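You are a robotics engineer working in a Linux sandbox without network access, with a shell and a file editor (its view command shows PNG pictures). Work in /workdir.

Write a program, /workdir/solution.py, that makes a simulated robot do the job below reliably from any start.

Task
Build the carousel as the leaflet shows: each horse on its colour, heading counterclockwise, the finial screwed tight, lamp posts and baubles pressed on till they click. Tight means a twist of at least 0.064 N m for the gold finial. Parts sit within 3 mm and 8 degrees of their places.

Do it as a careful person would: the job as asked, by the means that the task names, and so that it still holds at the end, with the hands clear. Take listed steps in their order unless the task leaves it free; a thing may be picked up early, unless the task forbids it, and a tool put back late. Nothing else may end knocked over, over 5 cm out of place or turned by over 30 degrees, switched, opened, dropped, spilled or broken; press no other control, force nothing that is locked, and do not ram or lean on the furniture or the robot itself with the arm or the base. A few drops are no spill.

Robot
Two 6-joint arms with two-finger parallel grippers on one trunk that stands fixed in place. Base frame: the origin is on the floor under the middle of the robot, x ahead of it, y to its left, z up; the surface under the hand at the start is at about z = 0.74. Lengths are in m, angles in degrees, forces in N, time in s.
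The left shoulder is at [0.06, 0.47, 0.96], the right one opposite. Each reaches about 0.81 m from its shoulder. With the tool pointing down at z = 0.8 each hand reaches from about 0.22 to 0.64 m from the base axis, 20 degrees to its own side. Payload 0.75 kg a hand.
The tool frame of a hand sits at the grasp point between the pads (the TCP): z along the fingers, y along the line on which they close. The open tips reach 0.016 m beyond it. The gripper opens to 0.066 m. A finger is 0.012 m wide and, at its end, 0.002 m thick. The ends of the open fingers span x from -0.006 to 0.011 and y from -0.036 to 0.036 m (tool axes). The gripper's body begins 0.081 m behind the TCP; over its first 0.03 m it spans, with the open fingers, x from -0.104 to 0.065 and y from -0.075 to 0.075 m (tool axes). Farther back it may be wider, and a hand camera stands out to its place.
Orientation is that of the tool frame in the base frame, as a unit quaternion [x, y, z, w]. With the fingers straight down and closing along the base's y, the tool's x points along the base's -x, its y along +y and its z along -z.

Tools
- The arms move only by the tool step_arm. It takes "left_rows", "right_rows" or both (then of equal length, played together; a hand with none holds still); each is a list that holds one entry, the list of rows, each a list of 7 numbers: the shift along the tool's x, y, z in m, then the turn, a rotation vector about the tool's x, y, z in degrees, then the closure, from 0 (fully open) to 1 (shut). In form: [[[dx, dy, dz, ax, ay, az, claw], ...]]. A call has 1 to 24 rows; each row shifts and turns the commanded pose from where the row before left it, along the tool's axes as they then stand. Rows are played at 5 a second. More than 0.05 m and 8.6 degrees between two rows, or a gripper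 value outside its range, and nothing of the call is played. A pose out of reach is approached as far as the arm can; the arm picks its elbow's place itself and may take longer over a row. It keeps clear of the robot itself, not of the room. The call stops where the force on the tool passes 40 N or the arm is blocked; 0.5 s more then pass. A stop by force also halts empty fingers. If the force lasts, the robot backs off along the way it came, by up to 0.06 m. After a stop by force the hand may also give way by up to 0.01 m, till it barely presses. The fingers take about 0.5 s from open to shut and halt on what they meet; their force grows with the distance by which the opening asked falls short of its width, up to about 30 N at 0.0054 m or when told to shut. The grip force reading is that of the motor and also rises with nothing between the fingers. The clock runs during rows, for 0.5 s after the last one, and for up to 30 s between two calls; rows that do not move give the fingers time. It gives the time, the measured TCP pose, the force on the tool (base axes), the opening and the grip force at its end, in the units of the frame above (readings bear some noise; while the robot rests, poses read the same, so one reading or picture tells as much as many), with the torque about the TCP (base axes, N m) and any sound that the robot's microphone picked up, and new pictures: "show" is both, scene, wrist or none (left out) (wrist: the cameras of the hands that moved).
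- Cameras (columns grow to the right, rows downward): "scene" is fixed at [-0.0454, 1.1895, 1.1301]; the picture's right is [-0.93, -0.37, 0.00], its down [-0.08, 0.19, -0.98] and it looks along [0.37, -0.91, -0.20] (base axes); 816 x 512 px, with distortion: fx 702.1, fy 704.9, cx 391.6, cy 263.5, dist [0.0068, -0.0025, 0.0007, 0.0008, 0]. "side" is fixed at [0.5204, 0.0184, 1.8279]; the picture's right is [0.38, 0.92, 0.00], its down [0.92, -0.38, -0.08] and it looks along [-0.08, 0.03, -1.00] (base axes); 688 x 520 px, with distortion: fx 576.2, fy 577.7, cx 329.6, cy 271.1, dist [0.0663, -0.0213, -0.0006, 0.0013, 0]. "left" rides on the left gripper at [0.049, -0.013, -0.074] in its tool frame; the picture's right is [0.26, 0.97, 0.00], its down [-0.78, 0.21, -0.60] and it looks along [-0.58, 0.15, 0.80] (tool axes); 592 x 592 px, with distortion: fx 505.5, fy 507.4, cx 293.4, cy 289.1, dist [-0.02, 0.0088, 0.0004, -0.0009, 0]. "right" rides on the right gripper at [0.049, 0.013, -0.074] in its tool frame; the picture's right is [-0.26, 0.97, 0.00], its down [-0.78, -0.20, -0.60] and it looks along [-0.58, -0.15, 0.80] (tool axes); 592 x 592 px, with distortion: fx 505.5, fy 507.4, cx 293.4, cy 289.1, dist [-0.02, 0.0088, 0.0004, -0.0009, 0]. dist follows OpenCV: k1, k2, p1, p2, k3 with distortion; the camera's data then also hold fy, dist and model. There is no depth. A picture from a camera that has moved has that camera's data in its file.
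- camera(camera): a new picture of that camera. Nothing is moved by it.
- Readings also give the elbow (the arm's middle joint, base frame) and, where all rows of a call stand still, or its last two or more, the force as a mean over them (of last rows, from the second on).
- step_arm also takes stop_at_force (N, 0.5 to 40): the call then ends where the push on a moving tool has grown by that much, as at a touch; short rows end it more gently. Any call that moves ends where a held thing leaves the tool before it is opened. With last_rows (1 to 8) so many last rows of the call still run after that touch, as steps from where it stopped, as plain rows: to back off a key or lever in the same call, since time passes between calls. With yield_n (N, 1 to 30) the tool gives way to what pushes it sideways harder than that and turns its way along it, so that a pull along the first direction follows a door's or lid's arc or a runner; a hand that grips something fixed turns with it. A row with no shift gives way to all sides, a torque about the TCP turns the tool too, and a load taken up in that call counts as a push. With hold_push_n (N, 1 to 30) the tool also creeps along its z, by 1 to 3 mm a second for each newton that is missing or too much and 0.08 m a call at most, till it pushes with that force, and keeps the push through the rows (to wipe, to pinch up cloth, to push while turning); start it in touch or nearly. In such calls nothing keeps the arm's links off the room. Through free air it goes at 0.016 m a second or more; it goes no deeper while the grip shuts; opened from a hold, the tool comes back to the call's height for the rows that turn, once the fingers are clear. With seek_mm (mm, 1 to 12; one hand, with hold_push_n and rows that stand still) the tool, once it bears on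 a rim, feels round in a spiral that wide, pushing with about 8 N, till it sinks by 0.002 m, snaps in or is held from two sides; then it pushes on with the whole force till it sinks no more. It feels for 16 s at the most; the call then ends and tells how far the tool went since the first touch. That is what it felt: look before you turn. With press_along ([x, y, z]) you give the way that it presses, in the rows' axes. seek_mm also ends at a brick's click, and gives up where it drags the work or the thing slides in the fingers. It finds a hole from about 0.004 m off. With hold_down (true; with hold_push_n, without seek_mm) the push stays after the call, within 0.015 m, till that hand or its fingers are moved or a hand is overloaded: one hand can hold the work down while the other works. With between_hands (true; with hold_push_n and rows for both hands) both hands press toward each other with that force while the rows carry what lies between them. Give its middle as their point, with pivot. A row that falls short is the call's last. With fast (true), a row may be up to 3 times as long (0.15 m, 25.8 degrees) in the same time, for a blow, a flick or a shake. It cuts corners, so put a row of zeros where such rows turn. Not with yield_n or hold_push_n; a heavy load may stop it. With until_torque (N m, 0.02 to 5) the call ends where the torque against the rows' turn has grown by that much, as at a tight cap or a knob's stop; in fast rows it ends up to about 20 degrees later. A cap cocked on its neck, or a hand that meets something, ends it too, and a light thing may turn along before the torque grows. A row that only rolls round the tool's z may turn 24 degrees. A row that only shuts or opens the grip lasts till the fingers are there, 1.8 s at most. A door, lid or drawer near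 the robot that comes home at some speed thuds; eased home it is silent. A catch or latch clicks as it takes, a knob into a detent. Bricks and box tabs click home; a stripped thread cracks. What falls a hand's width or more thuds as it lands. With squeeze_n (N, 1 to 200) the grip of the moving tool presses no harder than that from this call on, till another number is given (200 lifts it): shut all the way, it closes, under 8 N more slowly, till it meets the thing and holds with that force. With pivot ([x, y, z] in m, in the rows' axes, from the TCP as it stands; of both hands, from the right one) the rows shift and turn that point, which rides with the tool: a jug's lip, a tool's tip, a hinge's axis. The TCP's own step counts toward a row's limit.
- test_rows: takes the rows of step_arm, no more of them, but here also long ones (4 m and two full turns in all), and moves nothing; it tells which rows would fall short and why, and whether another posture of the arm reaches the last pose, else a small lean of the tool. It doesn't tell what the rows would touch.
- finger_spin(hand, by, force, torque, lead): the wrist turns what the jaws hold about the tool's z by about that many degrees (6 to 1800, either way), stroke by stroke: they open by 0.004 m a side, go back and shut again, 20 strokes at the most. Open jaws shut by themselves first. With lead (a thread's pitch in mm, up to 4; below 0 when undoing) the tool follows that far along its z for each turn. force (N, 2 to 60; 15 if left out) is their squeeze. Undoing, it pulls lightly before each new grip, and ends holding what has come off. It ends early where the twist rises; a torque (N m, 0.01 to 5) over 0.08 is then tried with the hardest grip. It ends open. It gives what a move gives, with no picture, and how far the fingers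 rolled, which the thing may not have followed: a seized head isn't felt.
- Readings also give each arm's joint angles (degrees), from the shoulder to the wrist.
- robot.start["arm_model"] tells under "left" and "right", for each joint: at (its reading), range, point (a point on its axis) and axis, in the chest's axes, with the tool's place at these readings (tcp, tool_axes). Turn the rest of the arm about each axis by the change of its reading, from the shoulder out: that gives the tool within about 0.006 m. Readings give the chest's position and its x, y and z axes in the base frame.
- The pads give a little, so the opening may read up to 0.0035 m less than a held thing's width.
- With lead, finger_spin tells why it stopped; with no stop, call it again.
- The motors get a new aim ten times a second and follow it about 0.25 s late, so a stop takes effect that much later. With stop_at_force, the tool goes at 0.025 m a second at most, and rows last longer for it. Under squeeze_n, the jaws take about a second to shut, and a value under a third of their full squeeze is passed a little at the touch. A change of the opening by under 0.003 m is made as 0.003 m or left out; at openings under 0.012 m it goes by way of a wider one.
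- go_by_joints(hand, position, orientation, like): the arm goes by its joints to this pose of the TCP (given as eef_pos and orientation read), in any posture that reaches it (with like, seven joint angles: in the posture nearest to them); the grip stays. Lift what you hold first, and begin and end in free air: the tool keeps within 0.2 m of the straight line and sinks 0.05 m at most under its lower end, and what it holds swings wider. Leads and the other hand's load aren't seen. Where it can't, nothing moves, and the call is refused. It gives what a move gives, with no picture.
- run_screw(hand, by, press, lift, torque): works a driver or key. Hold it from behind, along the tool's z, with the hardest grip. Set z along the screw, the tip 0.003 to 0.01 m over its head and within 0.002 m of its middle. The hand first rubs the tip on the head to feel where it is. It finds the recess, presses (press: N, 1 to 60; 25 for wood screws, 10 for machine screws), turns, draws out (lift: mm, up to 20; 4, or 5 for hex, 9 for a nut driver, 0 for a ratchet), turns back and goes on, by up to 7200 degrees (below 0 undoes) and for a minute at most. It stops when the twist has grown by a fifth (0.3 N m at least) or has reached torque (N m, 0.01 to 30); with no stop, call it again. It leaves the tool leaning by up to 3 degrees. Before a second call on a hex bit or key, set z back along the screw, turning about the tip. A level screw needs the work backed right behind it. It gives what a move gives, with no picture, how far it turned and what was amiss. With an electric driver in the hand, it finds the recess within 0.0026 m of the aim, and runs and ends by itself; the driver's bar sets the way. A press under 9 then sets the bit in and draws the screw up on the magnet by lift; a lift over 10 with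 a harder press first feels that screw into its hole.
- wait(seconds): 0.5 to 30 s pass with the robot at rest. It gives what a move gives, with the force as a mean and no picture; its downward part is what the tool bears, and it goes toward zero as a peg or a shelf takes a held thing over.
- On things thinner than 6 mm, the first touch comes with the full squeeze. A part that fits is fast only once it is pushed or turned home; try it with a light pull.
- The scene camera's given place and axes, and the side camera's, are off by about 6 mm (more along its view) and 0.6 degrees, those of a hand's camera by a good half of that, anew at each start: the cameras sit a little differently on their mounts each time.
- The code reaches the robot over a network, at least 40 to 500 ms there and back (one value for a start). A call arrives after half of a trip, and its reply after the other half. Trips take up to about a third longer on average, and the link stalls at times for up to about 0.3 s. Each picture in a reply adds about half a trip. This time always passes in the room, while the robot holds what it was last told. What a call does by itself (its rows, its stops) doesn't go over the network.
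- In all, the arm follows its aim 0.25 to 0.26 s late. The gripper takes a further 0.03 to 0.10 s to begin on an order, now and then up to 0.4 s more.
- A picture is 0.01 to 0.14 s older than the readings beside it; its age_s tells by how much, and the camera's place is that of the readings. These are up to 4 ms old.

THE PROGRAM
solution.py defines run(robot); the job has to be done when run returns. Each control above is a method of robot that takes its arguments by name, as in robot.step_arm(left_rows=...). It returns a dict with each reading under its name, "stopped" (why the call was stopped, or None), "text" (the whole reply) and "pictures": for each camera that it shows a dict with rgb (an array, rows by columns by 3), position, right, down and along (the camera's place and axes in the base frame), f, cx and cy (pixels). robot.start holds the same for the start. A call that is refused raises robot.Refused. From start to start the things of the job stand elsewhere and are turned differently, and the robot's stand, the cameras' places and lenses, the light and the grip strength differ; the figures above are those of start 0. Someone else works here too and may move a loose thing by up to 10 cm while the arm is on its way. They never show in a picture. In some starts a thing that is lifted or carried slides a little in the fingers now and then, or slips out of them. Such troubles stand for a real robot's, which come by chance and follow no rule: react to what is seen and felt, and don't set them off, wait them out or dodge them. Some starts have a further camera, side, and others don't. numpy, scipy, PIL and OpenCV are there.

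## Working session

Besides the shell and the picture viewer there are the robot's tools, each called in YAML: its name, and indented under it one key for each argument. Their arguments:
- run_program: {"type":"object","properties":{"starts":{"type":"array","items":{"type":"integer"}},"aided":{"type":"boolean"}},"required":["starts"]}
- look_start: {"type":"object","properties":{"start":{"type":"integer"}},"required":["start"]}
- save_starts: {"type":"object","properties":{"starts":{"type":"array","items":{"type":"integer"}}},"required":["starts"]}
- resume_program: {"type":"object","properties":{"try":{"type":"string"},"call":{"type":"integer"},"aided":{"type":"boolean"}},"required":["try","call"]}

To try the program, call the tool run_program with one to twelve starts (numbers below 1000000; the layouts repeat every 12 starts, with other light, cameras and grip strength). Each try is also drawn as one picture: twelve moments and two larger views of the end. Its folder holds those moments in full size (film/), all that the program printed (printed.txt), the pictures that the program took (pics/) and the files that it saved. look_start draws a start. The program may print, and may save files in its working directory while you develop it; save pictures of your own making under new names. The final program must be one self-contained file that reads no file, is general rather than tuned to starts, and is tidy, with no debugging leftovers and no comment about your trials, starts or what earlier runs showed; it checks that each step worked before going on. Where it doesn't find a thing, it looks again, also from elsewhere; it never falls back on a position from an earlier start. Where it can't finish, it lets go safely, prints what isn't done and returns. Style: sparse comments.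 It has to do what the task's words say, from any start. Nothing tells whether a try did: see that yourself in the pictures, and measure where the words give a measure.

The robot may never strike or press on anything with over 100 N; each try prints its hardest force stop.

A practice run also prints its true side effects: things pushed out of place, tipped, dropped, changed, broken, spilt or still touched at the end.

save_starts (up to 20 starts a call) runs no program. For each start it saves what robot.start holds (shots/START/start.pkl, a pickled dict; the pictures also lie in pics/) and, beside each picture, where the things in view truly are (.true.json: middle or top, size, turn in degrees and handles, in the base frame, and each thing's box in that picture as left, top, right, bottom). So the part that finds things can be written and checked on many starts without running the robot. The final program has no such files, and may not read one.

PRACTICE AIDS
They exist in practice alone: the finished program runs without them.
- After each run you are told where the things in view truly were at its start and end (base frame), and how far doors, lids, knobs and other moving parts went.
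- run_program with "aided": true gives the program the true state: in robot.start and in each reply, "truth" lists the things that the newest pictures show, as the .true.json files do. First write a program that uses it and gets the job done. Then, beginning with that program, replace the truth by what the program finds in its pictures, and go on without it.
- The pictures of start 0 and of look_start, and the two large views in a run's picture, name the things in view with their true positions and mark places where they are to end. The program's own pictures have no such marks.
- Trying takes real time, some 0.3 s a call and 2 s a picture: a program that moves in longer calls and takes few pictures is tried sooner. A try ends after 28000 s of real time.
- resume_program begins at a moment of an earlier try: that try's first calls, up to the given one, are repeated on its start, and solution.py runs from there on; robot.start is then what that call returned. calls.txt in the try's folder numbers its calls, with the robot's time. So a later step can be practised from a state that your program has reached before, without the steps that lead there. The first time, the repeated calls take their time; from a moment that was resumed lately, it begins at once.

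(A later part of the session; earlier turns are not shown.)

```bash
cd /workdir && cat src/62_parts.py src/64_grips.py src/70_bench.py
```

```text
# ---------------------------------------------------------------- finding the parts

class Kind:
    """A sort of part. `period` is the turn about its axis after which it is the same (0: round), `rests` are the
    tilts at which it stands or lies, `grip` is the height and width of the piece that the fingers take, and
    `pinches` are heights, widths and greatest skews of grips that do for moving it."""

    def __init__(self, name, shape, colour, period, rests, grip, pinches=()):
        self.name, self.shape, self.colour = name, shape, colour
        self.period, self.rests = period * DEG, np.array(rests) * DEG
        self.grip_height, self.width = np.array(grip) * MM
        self.pinches = np.reshape(pinches, (-1, 3)) * (MM, MM, DEG)


POST = Kind("lamp post", post_shape(), GOLD, 0, (0, 90, 90, 90, 70, 110), (34, 13.4),
            [(4, 13.6, 25), (32, 13.4, 25), (38, 13.4, 25)])
BAUBLE = Kind("bauble", bauble_shape(), PURPLE, 0, (0, 83, 83, 83, 50, 130), (12.5, 16), [(14.3, 16.3, 90)])
FINIAL = Kind("finial", finial_shape(), GOLD, 0, (0, 86, 86, 108), (8, 24), [(6, 24, 25), (22, 15.6, 30)])
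LOWER = Kind("lower column", column_shape(TEAL), TEAL, 90, (0, 90), (43, 34), [(20, 34, 15), (38, 34, 15)])
UPPER = Kind("upper column", column_shape(WHITE), WHITE, 90, (0, 90), (43, 34), [(20, 34, 15), (38, 34, 15)])
CANOPY = Kind("canopy", canopy_shape(), PINK, 90, (0, 0, 8), (38, 30))
HORSES = [Kind(f"{name} horse", horse_shape(colour), colour, 360, (0,), (80, 4))
          for name, colour in zip(("purple", "white", "pink", "teal"), PATCHES)]
SEARCH_ORDER = [CANOPY, HORSES[0], HORSES[2], HORSES[3], LOWER, UPPER, HORSES[1], BAUBLE, FINIAL, POST]
SEARCH_AREA = np.dstack([FLOOR_PLAN, ground(FLOOR_PLAN)])[1::3, 1::3]


def dropped(shape, poses):
    """The poses lowered or raised till the shape touches the ground or the floor of a socket."""
    points = apply(poses, shape.vertices[::1 + len(shape.vertices) // 90])
    socketed = (norm(poses[:, None, :2, 3] - TRAY_SOCKETS, axis=2).min(1) < 8 * MM) & (poses[:, 2, 2] > 0.99)
    return shift(z=(ground(points) - points[..., 2]).max(1) - SOCKET_DEPTH * socketed) @ poses


def likeness(shape, poses, views, count=90):
    """For each pose, how well the pictures show the shape's colours there and not beside it; 1 at best."""
    owner = shape.owner[:count]
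    points, colours = apply(poses, shape.points[:count]), shape.colours[owner]
    normals = shape.normals[owner] @ np.swapaxes(poses[:, :3, :3], 1, 2)
    agreed, seen = np.zeros((2, 2, len(poses)))
    for view in views:
        facing = (unit(view.pose[:3, 3] - points) * normals).sum(-1)
        pixels = view.project(np.array([points, points + 3 * MM * normals]))
        weight = np.clip([3 * facing, 1.6 - 4 * np.abs(facing)], 0, 1) * view.shows(pixels) * (colours < OTHER)
        agreed, seen = agreed + (view.share(pixels, colours) * weight).sum(2), seen + weight.sum(2)
    inside, beside = agreed / (seen + 0.02 * len(owner) * (1 + len(views)))
    return inside - 0.6 * beside


def best_views(point, views, count):
    """The nearest views that show this point."""
    showing = [v for v in views if v.shows(v.project(point + 0.008 * np.eye(4, 3, -1))).any()]
    return sorted(showing, key=lambda v: norm(v.pose[:3, 3] - point))[:count]


def poll(points, views, colours):
    """The share of the views that show one of these colours at each point."""
    votes, voters = 0, 0.4
    for view in views:
        pixels = view.project(points)
        shown = view.shows(pixels) & (unit(view.pose[:3, 3] - points)[..., 2] > 0.35)
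        votes, voters = votes + sum(view.share(pixels, colour) for colour in colours) * shown, voters + shown
    return np.float32(votes / voters)


def disc_mask(radius):
    return cv2.getStructuringElement(cv2.MORPH_ELLIPSE, (2 * radius + 1,) * 2)


def colour_spots(colour, views, area, count):
    """Places above these cells of the search area where the views agree on a colour."""
    points = SEARCH_AREA[area] + np.array([7, 17, 30, 46])[:, None, None] * (0, 0, MM)
    votes = np.zeros((len(points), *area.shape), np.float32)
    votes[:, area] = np.maximum(poll(points, views, [colour]) - 0.5 * poll(points, views, [WOOD, GREY]), 0)
    votes = np.array([cv2.GaussianBlur(layer, (0, 0), 0.6) for layer in votes])
    top = votes.max(0)
    peaks = (top >= cv2.dilate(top, disc_mask(3))) & (top > 0.12) & area
    return points[votes.argmax(0)[peaks], np.flatnonzero(peaks[area])][np.argsort(-top[peaks])[:count]]


def guess_poses(kind, spot, views, count=400):
    """Resting poses of a part about this spot that look most like the pictures, and the best likeness."""
    shape = kind.shape
    spins = RANDOM.uniform(0, 2 * np.pi, (2, count))
    poses = turn(Z, spins[0]) @ turn(Y, RANDOM.choice(kind.rests, count)) @ turn(Z, spins[1])
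    anchors = RANDOM.choice(shape.points[shape.colours[shape.owner] == kind.colour], (count, 2)).mean(1)
    poses[:, :3, 3] = spot - apply(poses, anchors[:, None])[:, 0]
    poses = dropped(shape, poses)
    scores = likeness(shape, poses, views, 50)
    return poses[np.argsort(-scores)[:32]], scores.max()


def climb(shape, poses, views):
    """Slides and turns each pose on the ground toward more likeness, keeping fewer and fewer of them."""
    for size, keep in ((1, 24), (0.8, 16), (0.7, 10), (0.5, 6), (0.35, 4), (0.25, 3)):
        steps = size * RANDOM.normal(0, 1, (3, len(poses), 200 // len(poses)))
        steps[:, :, 0] = 0
        middles = apply(poses, shape.middle[None])
        tries = shift(*steps[:2] * (2.5 * MM + shape.radius / 25)) @ shift(*middles.T).swapaxes(0, 1) @ turn(
            Z, steps[2] * 7 * MM / shape.radius) @ shift(*-middles.T).swapaxes(0, 1) @ poses[:, None]
        tries = dropped(shape, tries.reshape(-1, 4, 4))
        scores = likeness(shape, tries, views).reshape(len(poses), -1)
        best = np.argsort(-scores.max(1))[:keep]
        poses = tries.reshape(len(poses), -1, 4, 4)[best, scores[best].argmax(1)]
    return poses, scores[best].max(1)


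def anchored(kind, start, spread=(5, 5, 5, 10, 10, 10), axes=None):
    """A prior for fit_shape that holds a part near the pose `start`, with this spread in mm and degrees
    along and about the frame `axes`, or about the part's middle."""
    middle = shift(*kind.shape.middle)
    axes = shift(*(start @ middle)[:3, 3]) if axes is None else axes
    spread = np.array(spread) * np.repeat([MM, DEG], 3)

    def prior(pose):
        lever = np.eye(6)
        lever[:3, 3:] = np.cross(axes[:3, 3] - (pose @ middle)[:3, 3], np.eye(3))
        root = np.kron(np.eye(2), axes[:3, :3].T) @ lever / spread[:, None]
        stiffness = root.T @ root
        if not kind.period:
            stiffness[3:, 3:] += 1e6 * np.outer(pose[:3, 2], pose[:3, 2])
        return stiffness, gap(pose @ middle, start @ middle)
    return prior


def search(kind, views, things, wanted, area):
    """Poses of up to so many parts of a kind, in views that are covered by the things known so far."""
    found, shape = [], kind.shape
    guesses = []
    for spot in colour_spots(kind.colour, views, area, 10 + 3 * wanted):
        near = best_views(spot, views, 5)
        if near:
            guesses.append((*guess_poses(kind, spot, near), near))
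    guesses.sort(key=lambda guess: -guess[1])
    fits = []
    for poses, _, near in guesses[:4 + 2 * wanted]:
        poses, scores = climb(shape, poses, near)
        if scores[0] > 0.2:
            starts = [poses[0], *(p for p in poses[1:] if norm(p[:3, 2] - poses[0][:3, 2]) > 0.4)]
            fits += [refine(kind, start, near, things) for start in starts + look_alikes(kind, poses[0])]
    for pose, quality in sorted(fits, key=lambda fit: -fit[1]):
        if len(found) < wanted and quality > 0.35 and not any(overlap(shape, pose, shape, other) for other, _ in found):
            found.append((pose, quality))
    return found


def look_alikes(kind, pose):
    """Poses that are easily taken for this one."""
    if kind in (BAUBLE, FINIAL):
        bulk = np.array([0, 0, 11 * MM if kind is BAUBLE else 7 * MM])
        turns = np.r_[[np.eye(4)], turn(Z, np.arange(0, 360, 45) * DEG) @ turn(Y, kind.rests[1])]
        return list(dropped(kind.shape, shift(*apply(pose, [bulk])[0]) @ turns @ shift(*-bulk)))
    poses = [pose]
    if kind.period == 90 * DEG:
        poses += [pose @ turn(Z, angle * DEG) for angle in ((45,) if kind is CANOPY else (30, 60))]
    if kind in (LOWER, POST) and abs(pose[2, 2]) < 0.85 or kind in HORSES:
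        middle = apply(pose, kind.shape.middle[None])[0]
        poses += [shift(*middle) @ turn(Z, np.pi) @ shift(*-middle) @ p for p in poses]
    return poses[1:]


def refine(kind, start, views, things, prior=None, reaches=(7, 4, 3, 2)):
    """Fits a part's edges; gives the pose and how good it is, from 0 to 1."""
    near = [(shape, pose) for shape, pose in things if norm(pose[:3, 3] - start[:3, 3]) < 0.3]
    pose, met, _, _ = fit_shape(kind.shape, start, views[:4], prior or anchored(kind, start), near, reaches)
    return pose, np.sqrt(met * max(likeness(kind.shape, pose[None], views, 300)[0], 0))


def overlap(shape, pose, other, other_pose):
    """Whether two shapes stand in the same place."""
    distances = cKDTree(apply(other_pose, other.points)).query(apply(pose, shape.points[:200]))[0]
    return (distances < 2.5 * MM).mean() > 0.2

# ---------------------------------------------------------------- grips

PAD_END, PAD_HALF = np.array([2.5, 0, 16]) * MM, 6 * MM
SLANTS = np.array([0, 15, 25, 33, 40, 47, 54, 62, 75, 90, 105, 120, 135, -15, -25, -33, -40, -47, -54, -62, -75, -90,
                   -105, -120, -135]) * DEG
SLANT_COSTS = np.where(np.abs(SLANTS) > 80 * DEG, np.inf, 0.5 * SLANTS ** 2)
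SPIN_STEP = 7.5 * DEG
SPINS = turn(Z, np.arange(48) * SPIN_STEP)
FINGER_ROOM, RELEASE_ROOM, HOVER, HOP_COST = 11 * MM, 5 * MM, 35 * MM, 3.0


def holds(kind):
    """For each slant of the fingers against a part's axis, the part's pose in the hand that pinches it.

    At positive slants the camera is above the fingers when the part is upright."""
    sin, cos = np.abs(np.sin(SLANTS)), np.cos(SLANTS)
    beyond = 8 * MM * sin
    if kind not in HORSES:
        beyond = np.minimum(beyond, kind.width / 2 - 1 * MM - PAD_HALF * np.abs(cos))
    height = kind.grip_height - PAD_HALF * (1 - sin) * np.sign(cos)
    return shift(*PAD_END) @ turn(Y, np.pi - SLANTS) @ shift(np.sign(SLANTS) * beyond, 0, -height)


def levelled(kind, pose):
    """A round part's pose, turned about its axis till its y axis is level."""
    return pose if kind.period else pose @ turn(Z, np.arctan2(-pose[2, 1], -pose[2, 0]))


def effort(arm, tools, terrain, opening):
    """A cost for working at each of these tool poses, which are reached from above; infinite where it cannot be."""
    shape, tools = tools.shape[:-2], tools.reshape(-1, 4, 4)
    cost = np.where(tools[:, 2, 2] < 0.1, 0, np.inf)
    q = arm.joints(tools)
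    cost += strain(q + arm.errors[:6]) + 0.3 * strain(arm.joints(shift(z=HOVER / 2) @ tools, q) + arm.errors[:6])
    good = np.isfinite(cost)
    good[good] = terrain.clears(tools[good], opening)
    good[good] = terrain.spares(arm, q[good])
    cost[good] += 1.0 * ~terrain.clears(tools[good], opening, 3 * MM)
    return np.where(good, cost, np.inf).reshape(shape)


def alike(kind, costs):
    """The least of the costs of spins that give the same grip."""
    return costs.reshape(*costs.shape[:-1], -1, round(kind.period / SPIN_STEP) or 1).min(-2)


def symmetries(kind):
    return SPINS[::round(kind.period / SPIN_STEP) or 1]


def any_grip(part, arm, terrain):
    """The best grip of any attitude that does for moving a part: its cost, the tool's pose and the opening."""
    azimuth, lean, spin = combos(range(0, 360, 10), range(0, 60, 5), range(0, 360, 10)) * DEG
    attitudes = turn(Z, azimuth) @ turn(Y, np.pi - lean) @ turn(Z, spin)
    attitudes = attitudes[np.abs(attitudes[:, 2, 1]) < 0.4]
    skews = np.arcsin(np.abs(attitudes[:, :3, 1] @ part.pose[:3, 2]))
    best = np.inf, None, None
    for height, width, greatest in part.kind.pinches:
        for least, most in ((0, 8 * DEG), (8 * DEG, min(greatest, 30 * DEG)), (30 * DEG, greatest)):
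            chosen = (skews >= least) & (skews <= most)
            opening = width + 8 * MM + 15 * MM * np.sin(most)
            for depth, penalty in ((10.5, 0), (13, 0.5)) if chosen.any() else ():
                tools = shift(*apply(part.pose, [(0, 0, height)])[0]) @ attitudes[chosen] @ shift(-PAD_END[0], 0, -depth * MM)
                costs = effort(arm, tools, terrain, opening) + penalty + 2 * np.minimum(skews[chosen], 0.6) + 3 * np.abs(
                    tools[:, 2, 1]) + 0.5 * tools[:, 2, 2] + 0.5
                if costs.min() < best[0]:
                    best = costs.min(), tools[costs.argmin()], opening
    return best


def resting_places(part, arms, terrain):
    """Poses on free, level ground near either arm and between them, in which a part can be put down."""
    heights = terrain.heights
    level = np.abs(heights - ground(FLOOR_PLAN)) + cv2.morphologyEx(heights, cv2.MORPH_GRADIENT, disc_mask(1)) < MM
    level[tuple(cells(TRAY_SOCKETS).T)] = False
    room = CELL * cv2.distanceTransform(np.uint8(level & (heights < -0.02)), cv2.DIST_L2, 3)
    spare = room - (part.shape.radius if abs(part.pose[2, 2]) < 0.8 or part.kind is CANOPY else 15 * MM)
    fair = np.where(spare > 8 * MM, np.minimum(spare, 0.045), -9)
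    off = np.array([np.abs(norm(FLOOR_PLAN - arm.base[:2, 3], axis=2) - 0.48) for arm in arms])
    centre = norm(FLOOR_PLAN - (-0.1, 0), axis=2)
    kind, places = part.kind, []
    attitudes = list(turn(Z, np.arange(0, kind.period or 1e-6, 30 * DEG)))
    if abs(part.pose[2, 2]) < 0.8 and len(kind.rests) > 1:
        spin = np.arctan2(part.pose[2, 1], -part.pose[2, 0])
        attitudes += list(turn(Z, np.arange(0, 360, 30) * DEG) @ turn(Y, kind.rests[1]) @ turn(Z, spin))
    for remoteness in (*off, off.max(0)):
        score = fair - 0.3 * remoteness - 0.03 * centre
        spot = FLOOR_PLAN[np.unravel_index(score.argmax(), score.shape)]
        if score.max() > -1:
            places += list(dropped(part.shape, shift(*spot) @ np.array(attitudes) @ shift(z=-part.shape.middle[2])))
    return np.array(places).reshape(-1, 4, 4)


class Route:
    """The cheapest way to get a part to one of the goals, by putting it down and taking it anew where need be."""

    def __init__(self, part, goals, arms, terrain):
        self.part, self.goals, self.arms, self.terrain = part, goals, arms, terrain
        kind = part.kind
        self.places = resting_places(part, arms, terrain)
        rests = alike(kind, self.table(self.places, FINGER_ROOM))
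        self.ahead = alike(kind, self.table(goals, RELEASE_ROOM)).min(1) + SLANT_COSTS[:, None]
        fragile = (self.places[:, 2, 2] > 0.9) * (kind is POST) * 2.0
        for _ in range(3):
            self.worth = (rests + self.ahead[:, None]).min((0, 2, 3), initial=np.inf) + HOP_COST + fragile
            self.ahead = np.minimum(self.ahead, (rests + self.worth[:, None, None]).min(1, initial=np.inf))

    def table(self, poses, room):
        """The effort for each arm, pose, slant and spin."""
        tools = poses[:, None, None] @ SPINS @ inv(holds(self.part.kind))[:, None]
        return np.array([effort(arm, tools, self.terrain, self.part.kind.width + room) for arm in self.arms])

    def first_grip(self):
        """The cost of the way, the arm, its pose at the part and its opening."""
        part, kind = self.part, self.part.kind
        pose, options = levelled(kind, part.pose), []
        for room, penalty in ((FINGER_ROOM, 0), (7 * MM, 0.7)):
            costs = self.table(pose[None], room)[:, 0] + np.tile(self.ahead, len(SPINS) // self.ahead.shape[2])
            tools = pose @ SPINS @ inv(holds(kind))[:, None]
            costs += 6 * np.abs(tools[..., 2, 1]) + penalty
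            side, slant, spin = np.unravel_index(costs.argmin(), costs.shape)
            options.append((costs.min(), self.arms[side], tools[slant, spin], kind.width + room))
        onward = self.worth.min(initial=np.inf) + 0.5
        if min(option[0] for option in options) > onward + 0.5:
            for arm in self.arms:
                cost, tool, opening = any_grip(part, arm, self.terrain)
                options.append((cost + onward, arm, tool, opening))
        return min(options, key=lambda option: option[0])

    def best(self, arm, poses, room, extra=0.0, spins=None):
        """Of these poses for the part in the hand and their equals, the cheapest: its cost, index and pose."""
        poses = poses[:, None] @ (symmetries(self.part.kind) if spins is None else spins)
        costs = effort(arm, poses @ inv(arm.hold), self.terrain, arm.opening + room) + np.reshape(extra, (-1, 1))
        index = np.unravel_index(costs.argmin(), costs.shape)
        return costs[index], index[0], poses[index]

# ---------------------------------------------------------------- the bench as the robot knows it

WORK_AREA = (np.abs(SEARCH_AREA[..., :2] - (-0.06, 0)) < (0.27, 0.56)).all(2)


class Part:
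    def __init__(self, kind, pose):
        self.kind, self.shape, self.pose = kind, kind.shape, pose
        self.fitted = False


class Bench:
    """Both arms, the parts and the fixed things around them."""

    def __init__(self, robot):
        self.robot = robot
        self.arms = [Arm(robot, side) for side in ("left", "right")]
        self.views, self.parts = [], []
        self.clutter = None
        self.scenery = np.float32(np.maximum(0.06, TABLE_Z + 1.9 * (FLOOR_PLAN[..., 0] - 0.15)))

    def things(self, *without):
        """The (shape, pose) pairs of the deck and of the parts that lie about or are fitted."""
        return [(DECK, np.eye(4))] + [(p.shape, p.pose) for p in self.parts if p not in without and p.pose is not None]

    def terrain(self, *without):
        return Terrain(self.scenery, self.things(*without))

    def other(self, arm):
        return self.arms[arm is self.arms[0]]

    def surroundings(self, arm):
        other = self.other(arm)
        return Terrain(self.scenery, self.things(), limbs(other) + burden(other))

    def move(self, arm, q):
        """Takes an arm to a posture, round the parts and the other arm."""
        if not travel(arm, q, self.surroundings(arm)):
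            raise Trouble(f"the {arm.side} arm was stopped on its way")

    def park(self, arm):
        if np.abs(arm.q - PARKED).max() > 6 * DEG:
            self.move(arm, PARKED)

    def look_at(self, arm, target, distance, sight=DOWN, margin=0.03):
        """Takes a picture of a point, from as near to this line of sight as the arm can."""
        self.park(self.other(arm))
        q, sights, cost = viewpoints(arm, target, distance * np.array([0.85, 1, 1.15]), self.terrain(), margin)
        if not len(q):
            raise Trouble(f"the {arm.side} camera cannot be brought there")
        self.move(arm, q[np.argmin(cost + 8 * norm(sights - sight, axis=1) ** 2 + 0.2 * norm(q - arm.q, axis=1))])
        return arm.look()

    def find_deck(self, arm):
        for target in ((0, 0, 0), (0, 0.15, 0), (0, -0.15, 0), (-0.12, 0, 0), (-0.12, 0.25, 0), (-0.12, -0.25, 0)):
            view = self.look_at(arm, np.array(target), 0.34, margin=0.07)
            guess = spot_deck(view, 0.3, np.arange(0, 360, 10) * DEG)
            sighting = guess is not None and sight_deck(view, guess)
            if sighting:
                arm.stand = inv(guess) @ arm.stand
                arm.calibrate(view.q, *sighting)
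                self.views.append(view)
                return
        raise Trouble("the carousel's deck is not to be seen")

    def calibrate(self, arm, count=10):
        """Looks at the deck from postures that differ as much as they can."""
        self.find_deck(arm)
        terrain, visited = self.terrain(), [arm.q]
        while len(arm.sightings) < count:
            if len(visited) > 2 * count:
                raise Trouble("the deck is not seen well enough")
            margin = 0.06 if len(arm.sightings) < 4 else 0.025
            q, sights, cost = viewpoints(arm, np.zeros(3), (0.17, 0.22, 0.28, 0.34), terrain, margin)
            novelty = norm((q[:, None] - visited) * (3, 2, 1.5, 1, 1, 0.8), axis=2).min(1)
            visited.append(q[np.argmax(novelty - 0.3 * cost - 0.12 * norm(q - arm.q, axis=1) - 9 * (sights[:, 2] > -0.55))])
            self.move(arm, visited[-1])
            view = arm.look()
            guess = spot_deck(view, 0.07, np.arange(-8, 9, 4) * DEG)
            sighting = guess is not None and sight_deck(view, guess)
            if sighting:
                arm.calibrate(view.q, *sighting)
                self.views.append(view)

    def sweep(self, arm):
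        """Pictures of this arm's half of the bench."""
        side = -arm.signs[0]
        for x, y in ((0.13, 0.02), (0.1, 0.17), (0.1, 0.34), (-0.04, 0.37), (-0.19, 0.3), (-0.03, 0.2), (-0.19, 0.13),
                     (-0.17, -0.02)):
            self.views.append(self.look_at(arm, np.array([x, side * y, TRAY_Z]), 0.3))

    def map_scenery(self, bare, canopy):
        """Whatever wide thing hides the table, and is neither deck nor canopy, counts as a steep mound."""
        known = (norm(SEARCH_AREA[..., :2], axis=2) < 0.105) | (norm(SEARCH_AREA[..., :2] - canopy[:2, 3], axis=2) < 0.09)
        self.clutter = cv2.morphologyEx(np.uint8((bare < 0.4) & ~known), cv2.MORPH_OPEN, disc_mask(7))
        wide = cv2.resize(cv2.dilate(self.clutter, disc_mask(1)), FLOOR_PLAN.shape[1::-1], interpolation=cv2.INTER_NEAREST)
        mound = 0.01 * wide + 2.2 * CELL * cv2.distanceTransform(wide, cv2.DIST_L2, 3)
        mound = np.minimum(mound, np.where(FLOOR_PLAN[..., 0] > TRAY_HIGH[0], 0.35, 0.11))
        self.scenery = np.float32(np.maximum(ground(FLOOR_PLAN), TABLE_Z + mound))
        stamp(self.scenery, TRAY, np.eye(4))
```

```bash
cd /workdir && cat src/80_hands.py src/85_fitting.py dev/x.py dev/known.py dev/lib.py dev/rl.py solution.py dev/t10.py
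```

```text
# ---------------------------------------------------------------- picking up and putting down

RESTING_SPREAD, HELD_SPREAD = (6, 6, 1.5, 4, 4, 15), (3, 0.5, 3, 3, 10, 3)


def raised(pose, height):
    return shift(z=height) @ pose


class Hands(Bench):
    """Picks parts up, measures how they sit in the hand and puts them down."""

    def sighted(self, part, views):
        """Where these views show a part that lay at about its known pose, or None."""
        things = self.things(part)
        for view in views:
            view.cover(things)
        starts = [part.pose, climb(part.shape, part.pose[None], views)[0][0]]
        pose, quality = max((refine(part.kind, start, views, things, anchored(part.kind, start, RESTING_SPREAD),
                                    (12, 7, 4, 3, 2)) for start in starts), key=lambda fit: fit[1])
        return pose if quality > 0.45 else None

    def lookout(self, arm, tool):
        """A posture short of a grip from which the camera sees the part."""
        tools = raised(tool @ shift(z=-0.04), np.arange(0.01, 0.1, 0.01))
        q = arm.joints(tools, arm.joints(tool))
        free = self.terrain().passes(arm, q, 12 * MM) & (norm(arm.tool(q) - tools, axis=(1, 2)) < 0.02)
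        if not free.any():
            raise Trouble("there is no room above the part")
        return q[free.argmax()]

    def grasp(self, arm, part, tool, opening):
        """Takes the part with this pose of the hand, corrected by a close look, and lifts it."""
        self.park(self.other(arm))
        arm.rest(2, FULL_OPENING)
        self.move(arm, self.lookout(arm, tool))
        pose = self.sighted(part, [arm.look()])
        if pose is None:
            part.pose = None
            raise Trouble(f"the {part.kind.name} is not where it was")
        grip = inv(part.pose) @ tool
        tool, part.pose = pose @ grip, pose
        above = max(arm.tool()[2, 3] - tool[2, 3], 0.02)
        arm.glide(raised(tool, above), raised(tool, 5 * MM), opening=opening)
        arm.poise(tool, PAD_END, 0, 1.2 * MM, 3)
        hold = inv(arm.tool()) @ part.pose
        arm.rest(5, 0)
        arm.part, arm.hold, part.pose = part, shift(y=-(hold @ shift(z=part.kind.grip_height))[1, 3]) @ hold, None
        arm.glide(raised(arm.tool(), above))
        self.feel_hold(arm)

    def held_prior(self, arm, tool):
        return anchored(arm.part.kind, tool @ arm.hold, HELD_SPREAD, tool @ shift(PAD_END[0], 0, 10 * MM))

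    def feel_hold(self, arm):
        """Measures with the hand's own camera how the part sits between the fingers."""
        view, tool = arm.look(), arm.tool()
        view.cover([])
        pose, quality = refine(arm.part.kind, tool @ arm.hold, [view], [], self.held_prior(arm, tool), (16, 10, 6, 4, 3))
        arm.hold = inv(tool) @ pose
        return quality

    def put_down(self, arm, pose):
        tool, part = pose @ inv(arm.hold), arm.part
        self.move(arm, arm.joints(raised(tool, HOVER), arm.joints(tool)))
        arm.glide(raised(tool, 8 * MM))
        arm.poise(tool, arm.hold[:3, 3], 3 * MM, 2 * MM, 2)
        arm.dip(arm.hold[:3, 3], 6 * MM, 0)
        self.let_go(arm, pose, FINGER_ROOM)

    def let_go(self, arm, pose, room):
        arm.slacken()
        tool = arm.tool()
        arm.rest(3, max(arm.opening + MM, arm.part.kind.width) + room)
        arm.part.pose, arm.part, arm.hold = pose, None, None
        arm.glide(raised(tool, HOVER), pace=0.01)

    def fetch(self, part, goals):
        """Ends with the part in a hand that can bring it to one of the goals; gives the arm and that goal."""
        for _ in range(5):
            route = Route(part, goals, self.arms, self.terrain(part))
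            cost, arm, tool, opening = route.first_grip()
            if not np.isfinite(cost):
                raise Trouble(f"no hand gets at the {part.kind.name}")
            self.grasp(arm, part, tool, opening)
            direct, _, goal = route.best(arm, goals, RELEASE_ROOM)
            onward, _, place = route.best(arm, route.places, FINGER_ROOM, route.worth)
            if direct <= onward + 1:
                return arm, goal
            self.put_down(arm, place)
        raise Trouble(f"the {part.kind.name} does not come into a useful grip")

    def watch_posts(self, watcher, points, count=2):
        """Postures from which the free arm's camera sees these points from different sides."""
        worker = self.other(watcher)
        blockers = self.things() + limbs(worker)
        middle = points.mean(0)
        q, sights, cost = viewpoints(watcher, middle, (0.15, 0.18, 0.22, 0.27), self.surroundings(watcher), 22 * MM)
        if not len(q):
            raise Trouble(f"the {watcher.side} camera cannot be brought there")
        eyes = (watcher.tool(q) @ watcher.mount)[:, :3, 3]
        hidden = np.mean([cast(p, unit(eyes - p), blockers)[0] < norm(eyes - p, axis=1) for p in points], 0)
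        cost = 0.3 * cost + 8 * hidden + 10 * norm(eyes - middle, axis=1) + 8 * (sights[:, 2] + 0.5) ** 2
        if count == 1:
            return q[[cost.argmin()]]
        level = unit(sights[:, :2])
        pairs = cost + cost[:, None] + 4 * (level @ level.T) ** 2 + 0.1 * norm(q - q[:, None], axis=2)
        return q[list(np.unravel_index(pairs.argmin(), pairs.shape))]

    def witness(self, watcher, target, pose):
        """A picture of the other hand's work, its camera's pose set right by the target at this pose."""
        worker, view = self.other(watcher), watcher.look()
        view.screens += limbs(worker)[:3]
        others = [thing for thing in self.things() if thing[0] is not target]
        stiffness = np.diag(np.repeat([1 / (1.5 * MM), 1 / (0.5 * DEG)], 3) ** 2)
        seen, met, _, _ = fit_shape(target, pose, [view], lambda p: (stiffness, gap(p, pose)), others + burden(worker), (8, 5, 3, 2, 2))
        view.pose, view.met = pose @ inv(seen) @ view.pose, met
        view.screens = [(shape, pose @ inv(seen) @ p) for shape, p in view.screens]
        view.cover([])
        return view

    def measure_hold(self, arm, views):
        tool = arm.tool()
        prior = anchored(arm.part.kind, tool @ arm.hold, (3, 3, 3, 5, 5, 5))
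        pose, quality = refine(arm.part.kind, tool @ arm.hold, views, self.things(), prior, (10, 6, 4, 3, 2, 2))
        arm.hold = inv(tool) @ pose
        return quality

# ---------------------------------------------------------------- fitting parts

class Fitter(Hands):
    """Sets parts into their places."""

    def line_up(self, arm, goal, mouth, base):
        """Holds the part just over its place and has the other hand measure how it sits; gives the views."""
        watcher, views = self.other(arm), []
        for q in self.watch_posts(watcher, apply(goal, [(0, 0, mouth + z * MM) for z in (0, 8, 20)])):
            self.move(watcher, q)
            views.append(self.witness(watcher, *base))
        return self.measure_hold(arm, views), views

    def facing(self, arm, goal):
        """The equal of the goal that is nearest to the attitude of the part in the hand."""
        pose, period = arm.tool() @ arm.hold, arm.part.kind.period
        angle = untwist(inv(goal) @ pose)[5]
        return goal @ turn(Z, period * round(angle / period) if period else angle)

    def height(self, arm, goal):
        return (inv(goal) @ arm.tool() @ arm.hold)[2, 3]
from known import *
from logr import Log
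Y0={0:.1,2:.1,7:.1,1:-.1,3:-.1,10:-.1,11:-.1}
def which(robot):
    keys=json.load(open('/workdir/dev/keys.json'))
    return int(min(keys,key=lambda k:norm(np.array(keys[k])-robot.start['left_eef_pos'])))
def setup(robot,cls):
    sys.stdout=open('out.txt','w',buffering=1)
    s=which(robot); b=fill(cls(Log(robot)),s); b.O=np.array([.525,Y0.get(s,0),.79]); return b
def truth(b,arm,name,near):
    T=[t for t in arm.reply.get('truth') or [] if t['name']==name]
    if not T: return None
    t=min(T,key=lambda t:norm(np.array(t['centre'])-b.O-near)); return (np.array(t['centre'])-b.O)/MM,t['tilt'],t['yaw']
def st(b,arm,tag):
    r=arm.reply; s='%3d t%.0f %s %s op%.1f g%.0f F%s'%(b.robot.n,r['time_s'],tag,arm.side[0],arm.opening/MM,r[arm.side+'_grip_force'],np.round(arm.wrench[:3],0))
    if arm.part:
        p=arm.tool()@arm.hold; s+=' part %s tilt %s'%(np.round(p[:3,3]/MM,1),np.round(p[:2,2]/DEG,1))
    else: s+=' tool %s'%np.round(arm.tool()[:3,3]/MM,1)
    if r['stopped']: s+=' STOP '+str(r['stopped'])
    extra=[k for k in r if not k.startswith(('left','right','chest')) and k not in('time_s','stopped','text','pictures','truth')]
    if extra: s+=' '+str({k:r[k] for k in extra})
    print(s)
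def desc(tool): 
    z=tool[:3,2]; return 'az %d lean %d roll %d cam%s'%(np.arctan2(z[1],z[0])/DEG,np.arccos(-z[2])/DEG,np.arcsin(tool[2,1])/DEG,'over' if tool[2,0]>0 else 'under')
from gt import *
def prep(s):
    b=bench(f'010_start{s}'); G=pickle.load(open(f'/workdir/dev/gt{s}.pkl','rb'))
    for v in b.views: v.cover([(DECK,np.eye(4))])
    b.map_scenery(poll(SEARCH_AREA,b.views,[WOOD,GREY]),[p for t,p in G if 'canopy' in t['name']][0])
    pickle.dump(dict(scenery=b.scenery,clutter=b.clutter,cal=[(a.stand,a.bracket,a.errors,a.sightings,a.whites) for a in b.arms],parts=[(t['name'],p) for t,p in G],key=b.robot.start['left_eef_pos'],start=b.robot.start),open(f'/workdir/dev/known{s}.pkl','wb'))
def fill(b,s):
    K=pickle.load(open(f'/workdir/dev/known{s}.pkl','rb')); b.scenery,b.clutter=K['scenery'],K['clutter']
    for a,c in zip(b.arms,K['cal']): a.stand,a.bracket,a.errors,a.sightings,a.whites=c
    b.parts=[Part(KINDS[n],levelled(KINDS[n],p)) for n,p in K['parts']]; b.layout=s; return b
def offline(s,cls):
    class R: start=pickle.load(open(f'/workdir/dev/known{s}.pkl','rb'))['start']
    return fill(cls(R),s)
if __name__=='__main__':
    keys={}
    for s in range(12): prep(s); keys[s]=pickle.load(open(f'known{s}.pkl','rb'))['key']
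    json.dump({k:list(map(float,v)) for k,v in keys.items()},open('keys.json','w')); print(keys)
import glob,sys,pickle,json,time
sys.path.insert(0,'/workdir'); sys.path.insert(0,'/workdir/dev')
from mont import mont
from logr import load
for _f in sorted(glob.glob('/workdir/src/[0-9]*.py')): exec(compile(open(_f).read(),_f,'exec'))
np.set_printoptions(suppress=True,linewidth=200,precision=2)
COLS=[(200,160,100),(120,120,120),(255,200,0),(255,255,255),(150,0,255),(0,200,160),(255,90,150),(0,0,0),(0,0,255),(60,30,0)]
def labelimg(v): return np.uint8(COLS)[ODDS.argmax(0)[v.shades]]
def overlay(v,items,others=(),size=400,crop=True,reach=3,rot=True,pad=12):
    P=[]
    for sh,po in items:
        p,n,c=v.outline(sh,po,others,3)
        if len(p): f,w=v.match(p,n,c,reach); P.append((v.project(p),f,w))
    if not P: return np.zeros((size,size,3),np.uint8)
    uv,f,w=(np.concatenate(a) for a in zip(*P))
    if crop: c=(uv.min(0)+uv.max(0))/2; r=(uv.max(0)-uv.min(0)).max()/2+pad
    else: c=(v.size-1)/2; r=v.size.max()/2
    s=size/2/r*(-1 if rot else 1); A=np.array([[s,0,size/2-s*c[0]],[0,s,size/2-s*c[1]]])
    im=cv2.warpAffine(v.rgb,A,(size,size),flags=cv2.INTER_CUBIC)[...,::-1].copy()
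    for a,b,ww in zip(uv,f,w):
        good=ww>.3 and norm(a-b)<1.2
        cv2.circle(im,tuple(np.round((A@[*a,1])*16).astype(int)),16,(0,255,0) if good else (0,0,255),-1,cv2.LINE_AA,4)
    return im
from x import *
def trace(run,side,s=None):
    """commanded and measured joints for each call of an arm"""
    L=load('/workdir/runs/'+run); s=int(run.split('start')[1])%12 if s is None else s
    class R: start=L[0][2]
    b=fill(Hands(R),s); a=b.arms[side=='right']; aim=a.shoulder@links(a.aim)[2]; out=[]; qa=a.aim
    for n,(name,k,r,_) in enumerate(L[1:],1):
        if name=='go_by_joints' and k['hand']==side: aim=frame(Rotation.from_quat(k['orientation']).as_matrix(),k['position']); qa=np.delete(k['like'],2)*DEG*a.signs
        elif side+'_rows' in k:
            for row in k[side+'_rows'][0]: aim=aim@twist(np.r_[row[:3],np.array(row[3:6])*DEG])
        else: continue
        a.note(r); qa=angles(inv(a.shoulder)@aim,qa); out.append((n,name,qa,a.q.copy(),a.tool(),a.wrench.copy(),r))
    return a,out
if __name__=='__main__':
    a,T=trace(sys.argv[1],sys.argv[2]); p=None
    for n,name,qa,q,tool,w,r in T:
        if int(sys.argv[3])<=n<=int(sys.argv[4]): print(n,name[:4],'dcmd',np.round((qa-p[0])/DEG,2),'dq',np.round((q-p[1])/DEG,2),'drag',np.round((qa-q+sag(q))/FRICTION,1),np.round(apply(tool,[PAD_END])[0]/MM,1))
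        p=qa,q
    print(q/DEG)
import sys; sys.path.insert(0,'/workdir/dev')
from x import *
def off(arm,goal): g=gap(goal,arm.tool()@arm.hold); return '%s %s'%(np.round(g[:3]/MM,1),np.round(g[3:]/DEG,1))
def gj(a,aim):
    tool=a.shoulder@links(aim)[2]
    a.note(a.robot.go_by_joints(hand=a.side,position=tool[:3,3].tolist(),orientation=Rotation.from_matrix(tool[:3,:3]).as_quat().tolist(),like=np.insert(aim*a.signs/DEG,2,0).tolist())); a.aim=aim
def noise(b):
    a=b.arms[1]; q=np.array([52,43,68,-63,42,-82.])*DEG
    b.move(a,q); a.play([a.q-sag(a.q)]*2); q=a.q.copy(); c=a.aim.copy()
    def rep(tag): print(tag,a.reply['time_s'],np.round((a.q-q)/DEG,2),np.round((apply(a.tool(),[PAD_END])-apply(a.tool(q),[PAD_END]))[0]@turn(Z,q[0])[:3,:3]/MM,1),np.round(a.wrench[:3]@turn(Z,q[0])[:3,:3],1))
    for i in range(7):
        gj(a,c-FRICTION-1*DEG); gj(a,c+FRICTION); rep('again')
    gj(a,a.q-sag(a.q)+SHOULDER*FRICTION); rep('centre')
    for i in range(10): gj(a,a.aim+SHOULDER*.1*DEG); rep('shoulder')
    for i in range(10): gj(a,a.aim+np.eye(6)[0]*.06*DEG); rep('waist')
    for i in range(10): gj(a,a.aim+np.eye(6)[2]*.1*DEG); rep('elbow')
def install(b,part,goals,mouth,base,r,push):
    arm,goal=b.fetch(part,goals); st(b,arm,'fetched '+part.kind.name); print(desc(goal@inv(arm.hold)))
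    b.move(arm,arm.joints(raised(goal,mouth+HOVER)@inv(arm.hold)))
    arm.glide(raised(goal,mouth+6*MM)@inv(arm.hold)); h0=arm.hold
    q,views=b.line_up(arm,goal,mouth,base); print('q %.2f'%q,np.round([v.met for v in views],2),'hold change',np.round(gap(arm.tool()@h0,arm.tool()@arm.hold)/np.repeat([MM,DEG],3),1))
    ims=[overlay(v,[(part.shape,arm.tool()@arm.hold)],size=400,pad=30) for v in views]
    goal=b.facing(arm,goal); pt=arm.hold[:3,3]; w=b.other(arm); a=RANDOM.uniform(0,6.3); o=shift(r*MM*np.cos(a),r*MM*np.sin(a))
    arm.poise(raised(o@goal,mouth)@inv(arm.hold),pt,1.5*MM,.8*MM,4); print('poised',off(arm,goal))
    arm.rest(2,hold_push_n=push,seek_mm=4,press_along=(DOWN@arm.tool()[:3,:3]).tolist()); st(b,arm,'sought'); print(off(arm,goal))
    v=b.witness(w,*base); ims.append(overlay(v,[(part.shape,arm.tool()@arm.hold)],size=400,pad=30))
    b.let_go(arm,goal,RELEASE_ROOM); st(b,arm,'left')
    v=b.witness(w,*base); ims.append(overlay(v,[(part.shape,goal)],size=400,pad=30)); print('TRUE',truth(b,w,part.kind.name,goal[:3,3]))
    cv2.imwrite('o%03d.png'%b.robot.n,np.hstack(ims))
def run(robot):
    b=setup(robot,Fitter); s=b.layout; D=(DECK,np.eye(4)); P=lambda k:[p for p in b.parts if p.kind is k]
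    if s==4:
        noise(b)
        goals=[shift(.047,y) for y in (.047,-.047)]+[shift(-.047,y) for y in (.047,-.047)]
        for i in (2,4):
            install(b,b.parts[i],np.array(goals[:2]),5.3*MM,D,1.5,14); goals=[g for g in goals if norm(g[:3,3]-b.parts[i].pose[:3,3])>.01]
        return
    install(b,P(LOWER)[0],shift(z=-.009)[None],9*MM,D,1.5,5)
    for k in (0,1): install(b,P(HORSES[k])[0],(turn(Z,k*90*DEG)@shift(.048,0,-.010)@turn(Z,90*DEG))[None],10*MM,D,1.5,4)
from gt import *
for s in sys.argv[1:]:
    b=bench(f'010_start{s}'); things=[(DECK,np.eye(4))]; G=pickle.load(open(f'gt{s}.pkl','rb')); line=''; t0=time.process_time(); res=[]
    for v in b.views: v.cover(things)
    bare=poll(SEARCH_AREA,b.views,[WOOD,GREY]); clutter=cv2.morphologyEx(np.uint8(bare<.35),cv2.MORPH_OPEN,disc_mask(7)); clutter=cv2.dilate(clutter,disc_mask(2))>0; clutter&=(norm(SEARCH_AREA[...,:2],axis=2)>.105)
    zone=(np.abs(SEARCH_AREA[...,:2]-(-.06,0))<(.27,.56)).all(2)
    for k in SEARCH_ORDER:
        for v in b.views: v.cover(things)
        n=4 if k in(POST,BAUBLE) else 1; f=search(k,b.views,things,n,zone&(bare<.3) if k is CANOPY else zone&(cv2.dilate(np.uint8((bare<.5)&~clutter),disc_mask(2))>0)&~clutter); tr=[(t,p) for t,p in G if KINDS[t['name']] is k]
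        line+=' '+''.join(w[:2] for w in k.name.split())+':'
        for p,q in f:
            m=shift(*k.shape.middle); t,g=min(tr,key=lambda x:norm(gap(x[1]@m,p@m)[:3])); e=norm(gap(g@m,p@m)[:3])/MM; a=norm(between(p[:3,2],g[:3,2]))/DEG
            y=abs(wrap(untwist(inv(g)@p)[5],k.period))/DEG if k.period else 0
            line+='%d'%(q*100)+('(e%.0f,a%.0f,y%.0f)'%(e,a,y) if e>2.5 or a>8 or y>6 else '')+','; things.append((k.shape,p)); res.append((k.name,p,q))
        if k is CANOPY: clutter&=norm(SEARCH_AREA[...,:2]-f[0][0][:2,3],axis=2)>.11
        line+='MISS'*(n-len(f))
    print(s,'%.0fs'%(time.process_time()-t0),line); pickle.dump(res,open(f'det{s}.pkl','wb'))
```

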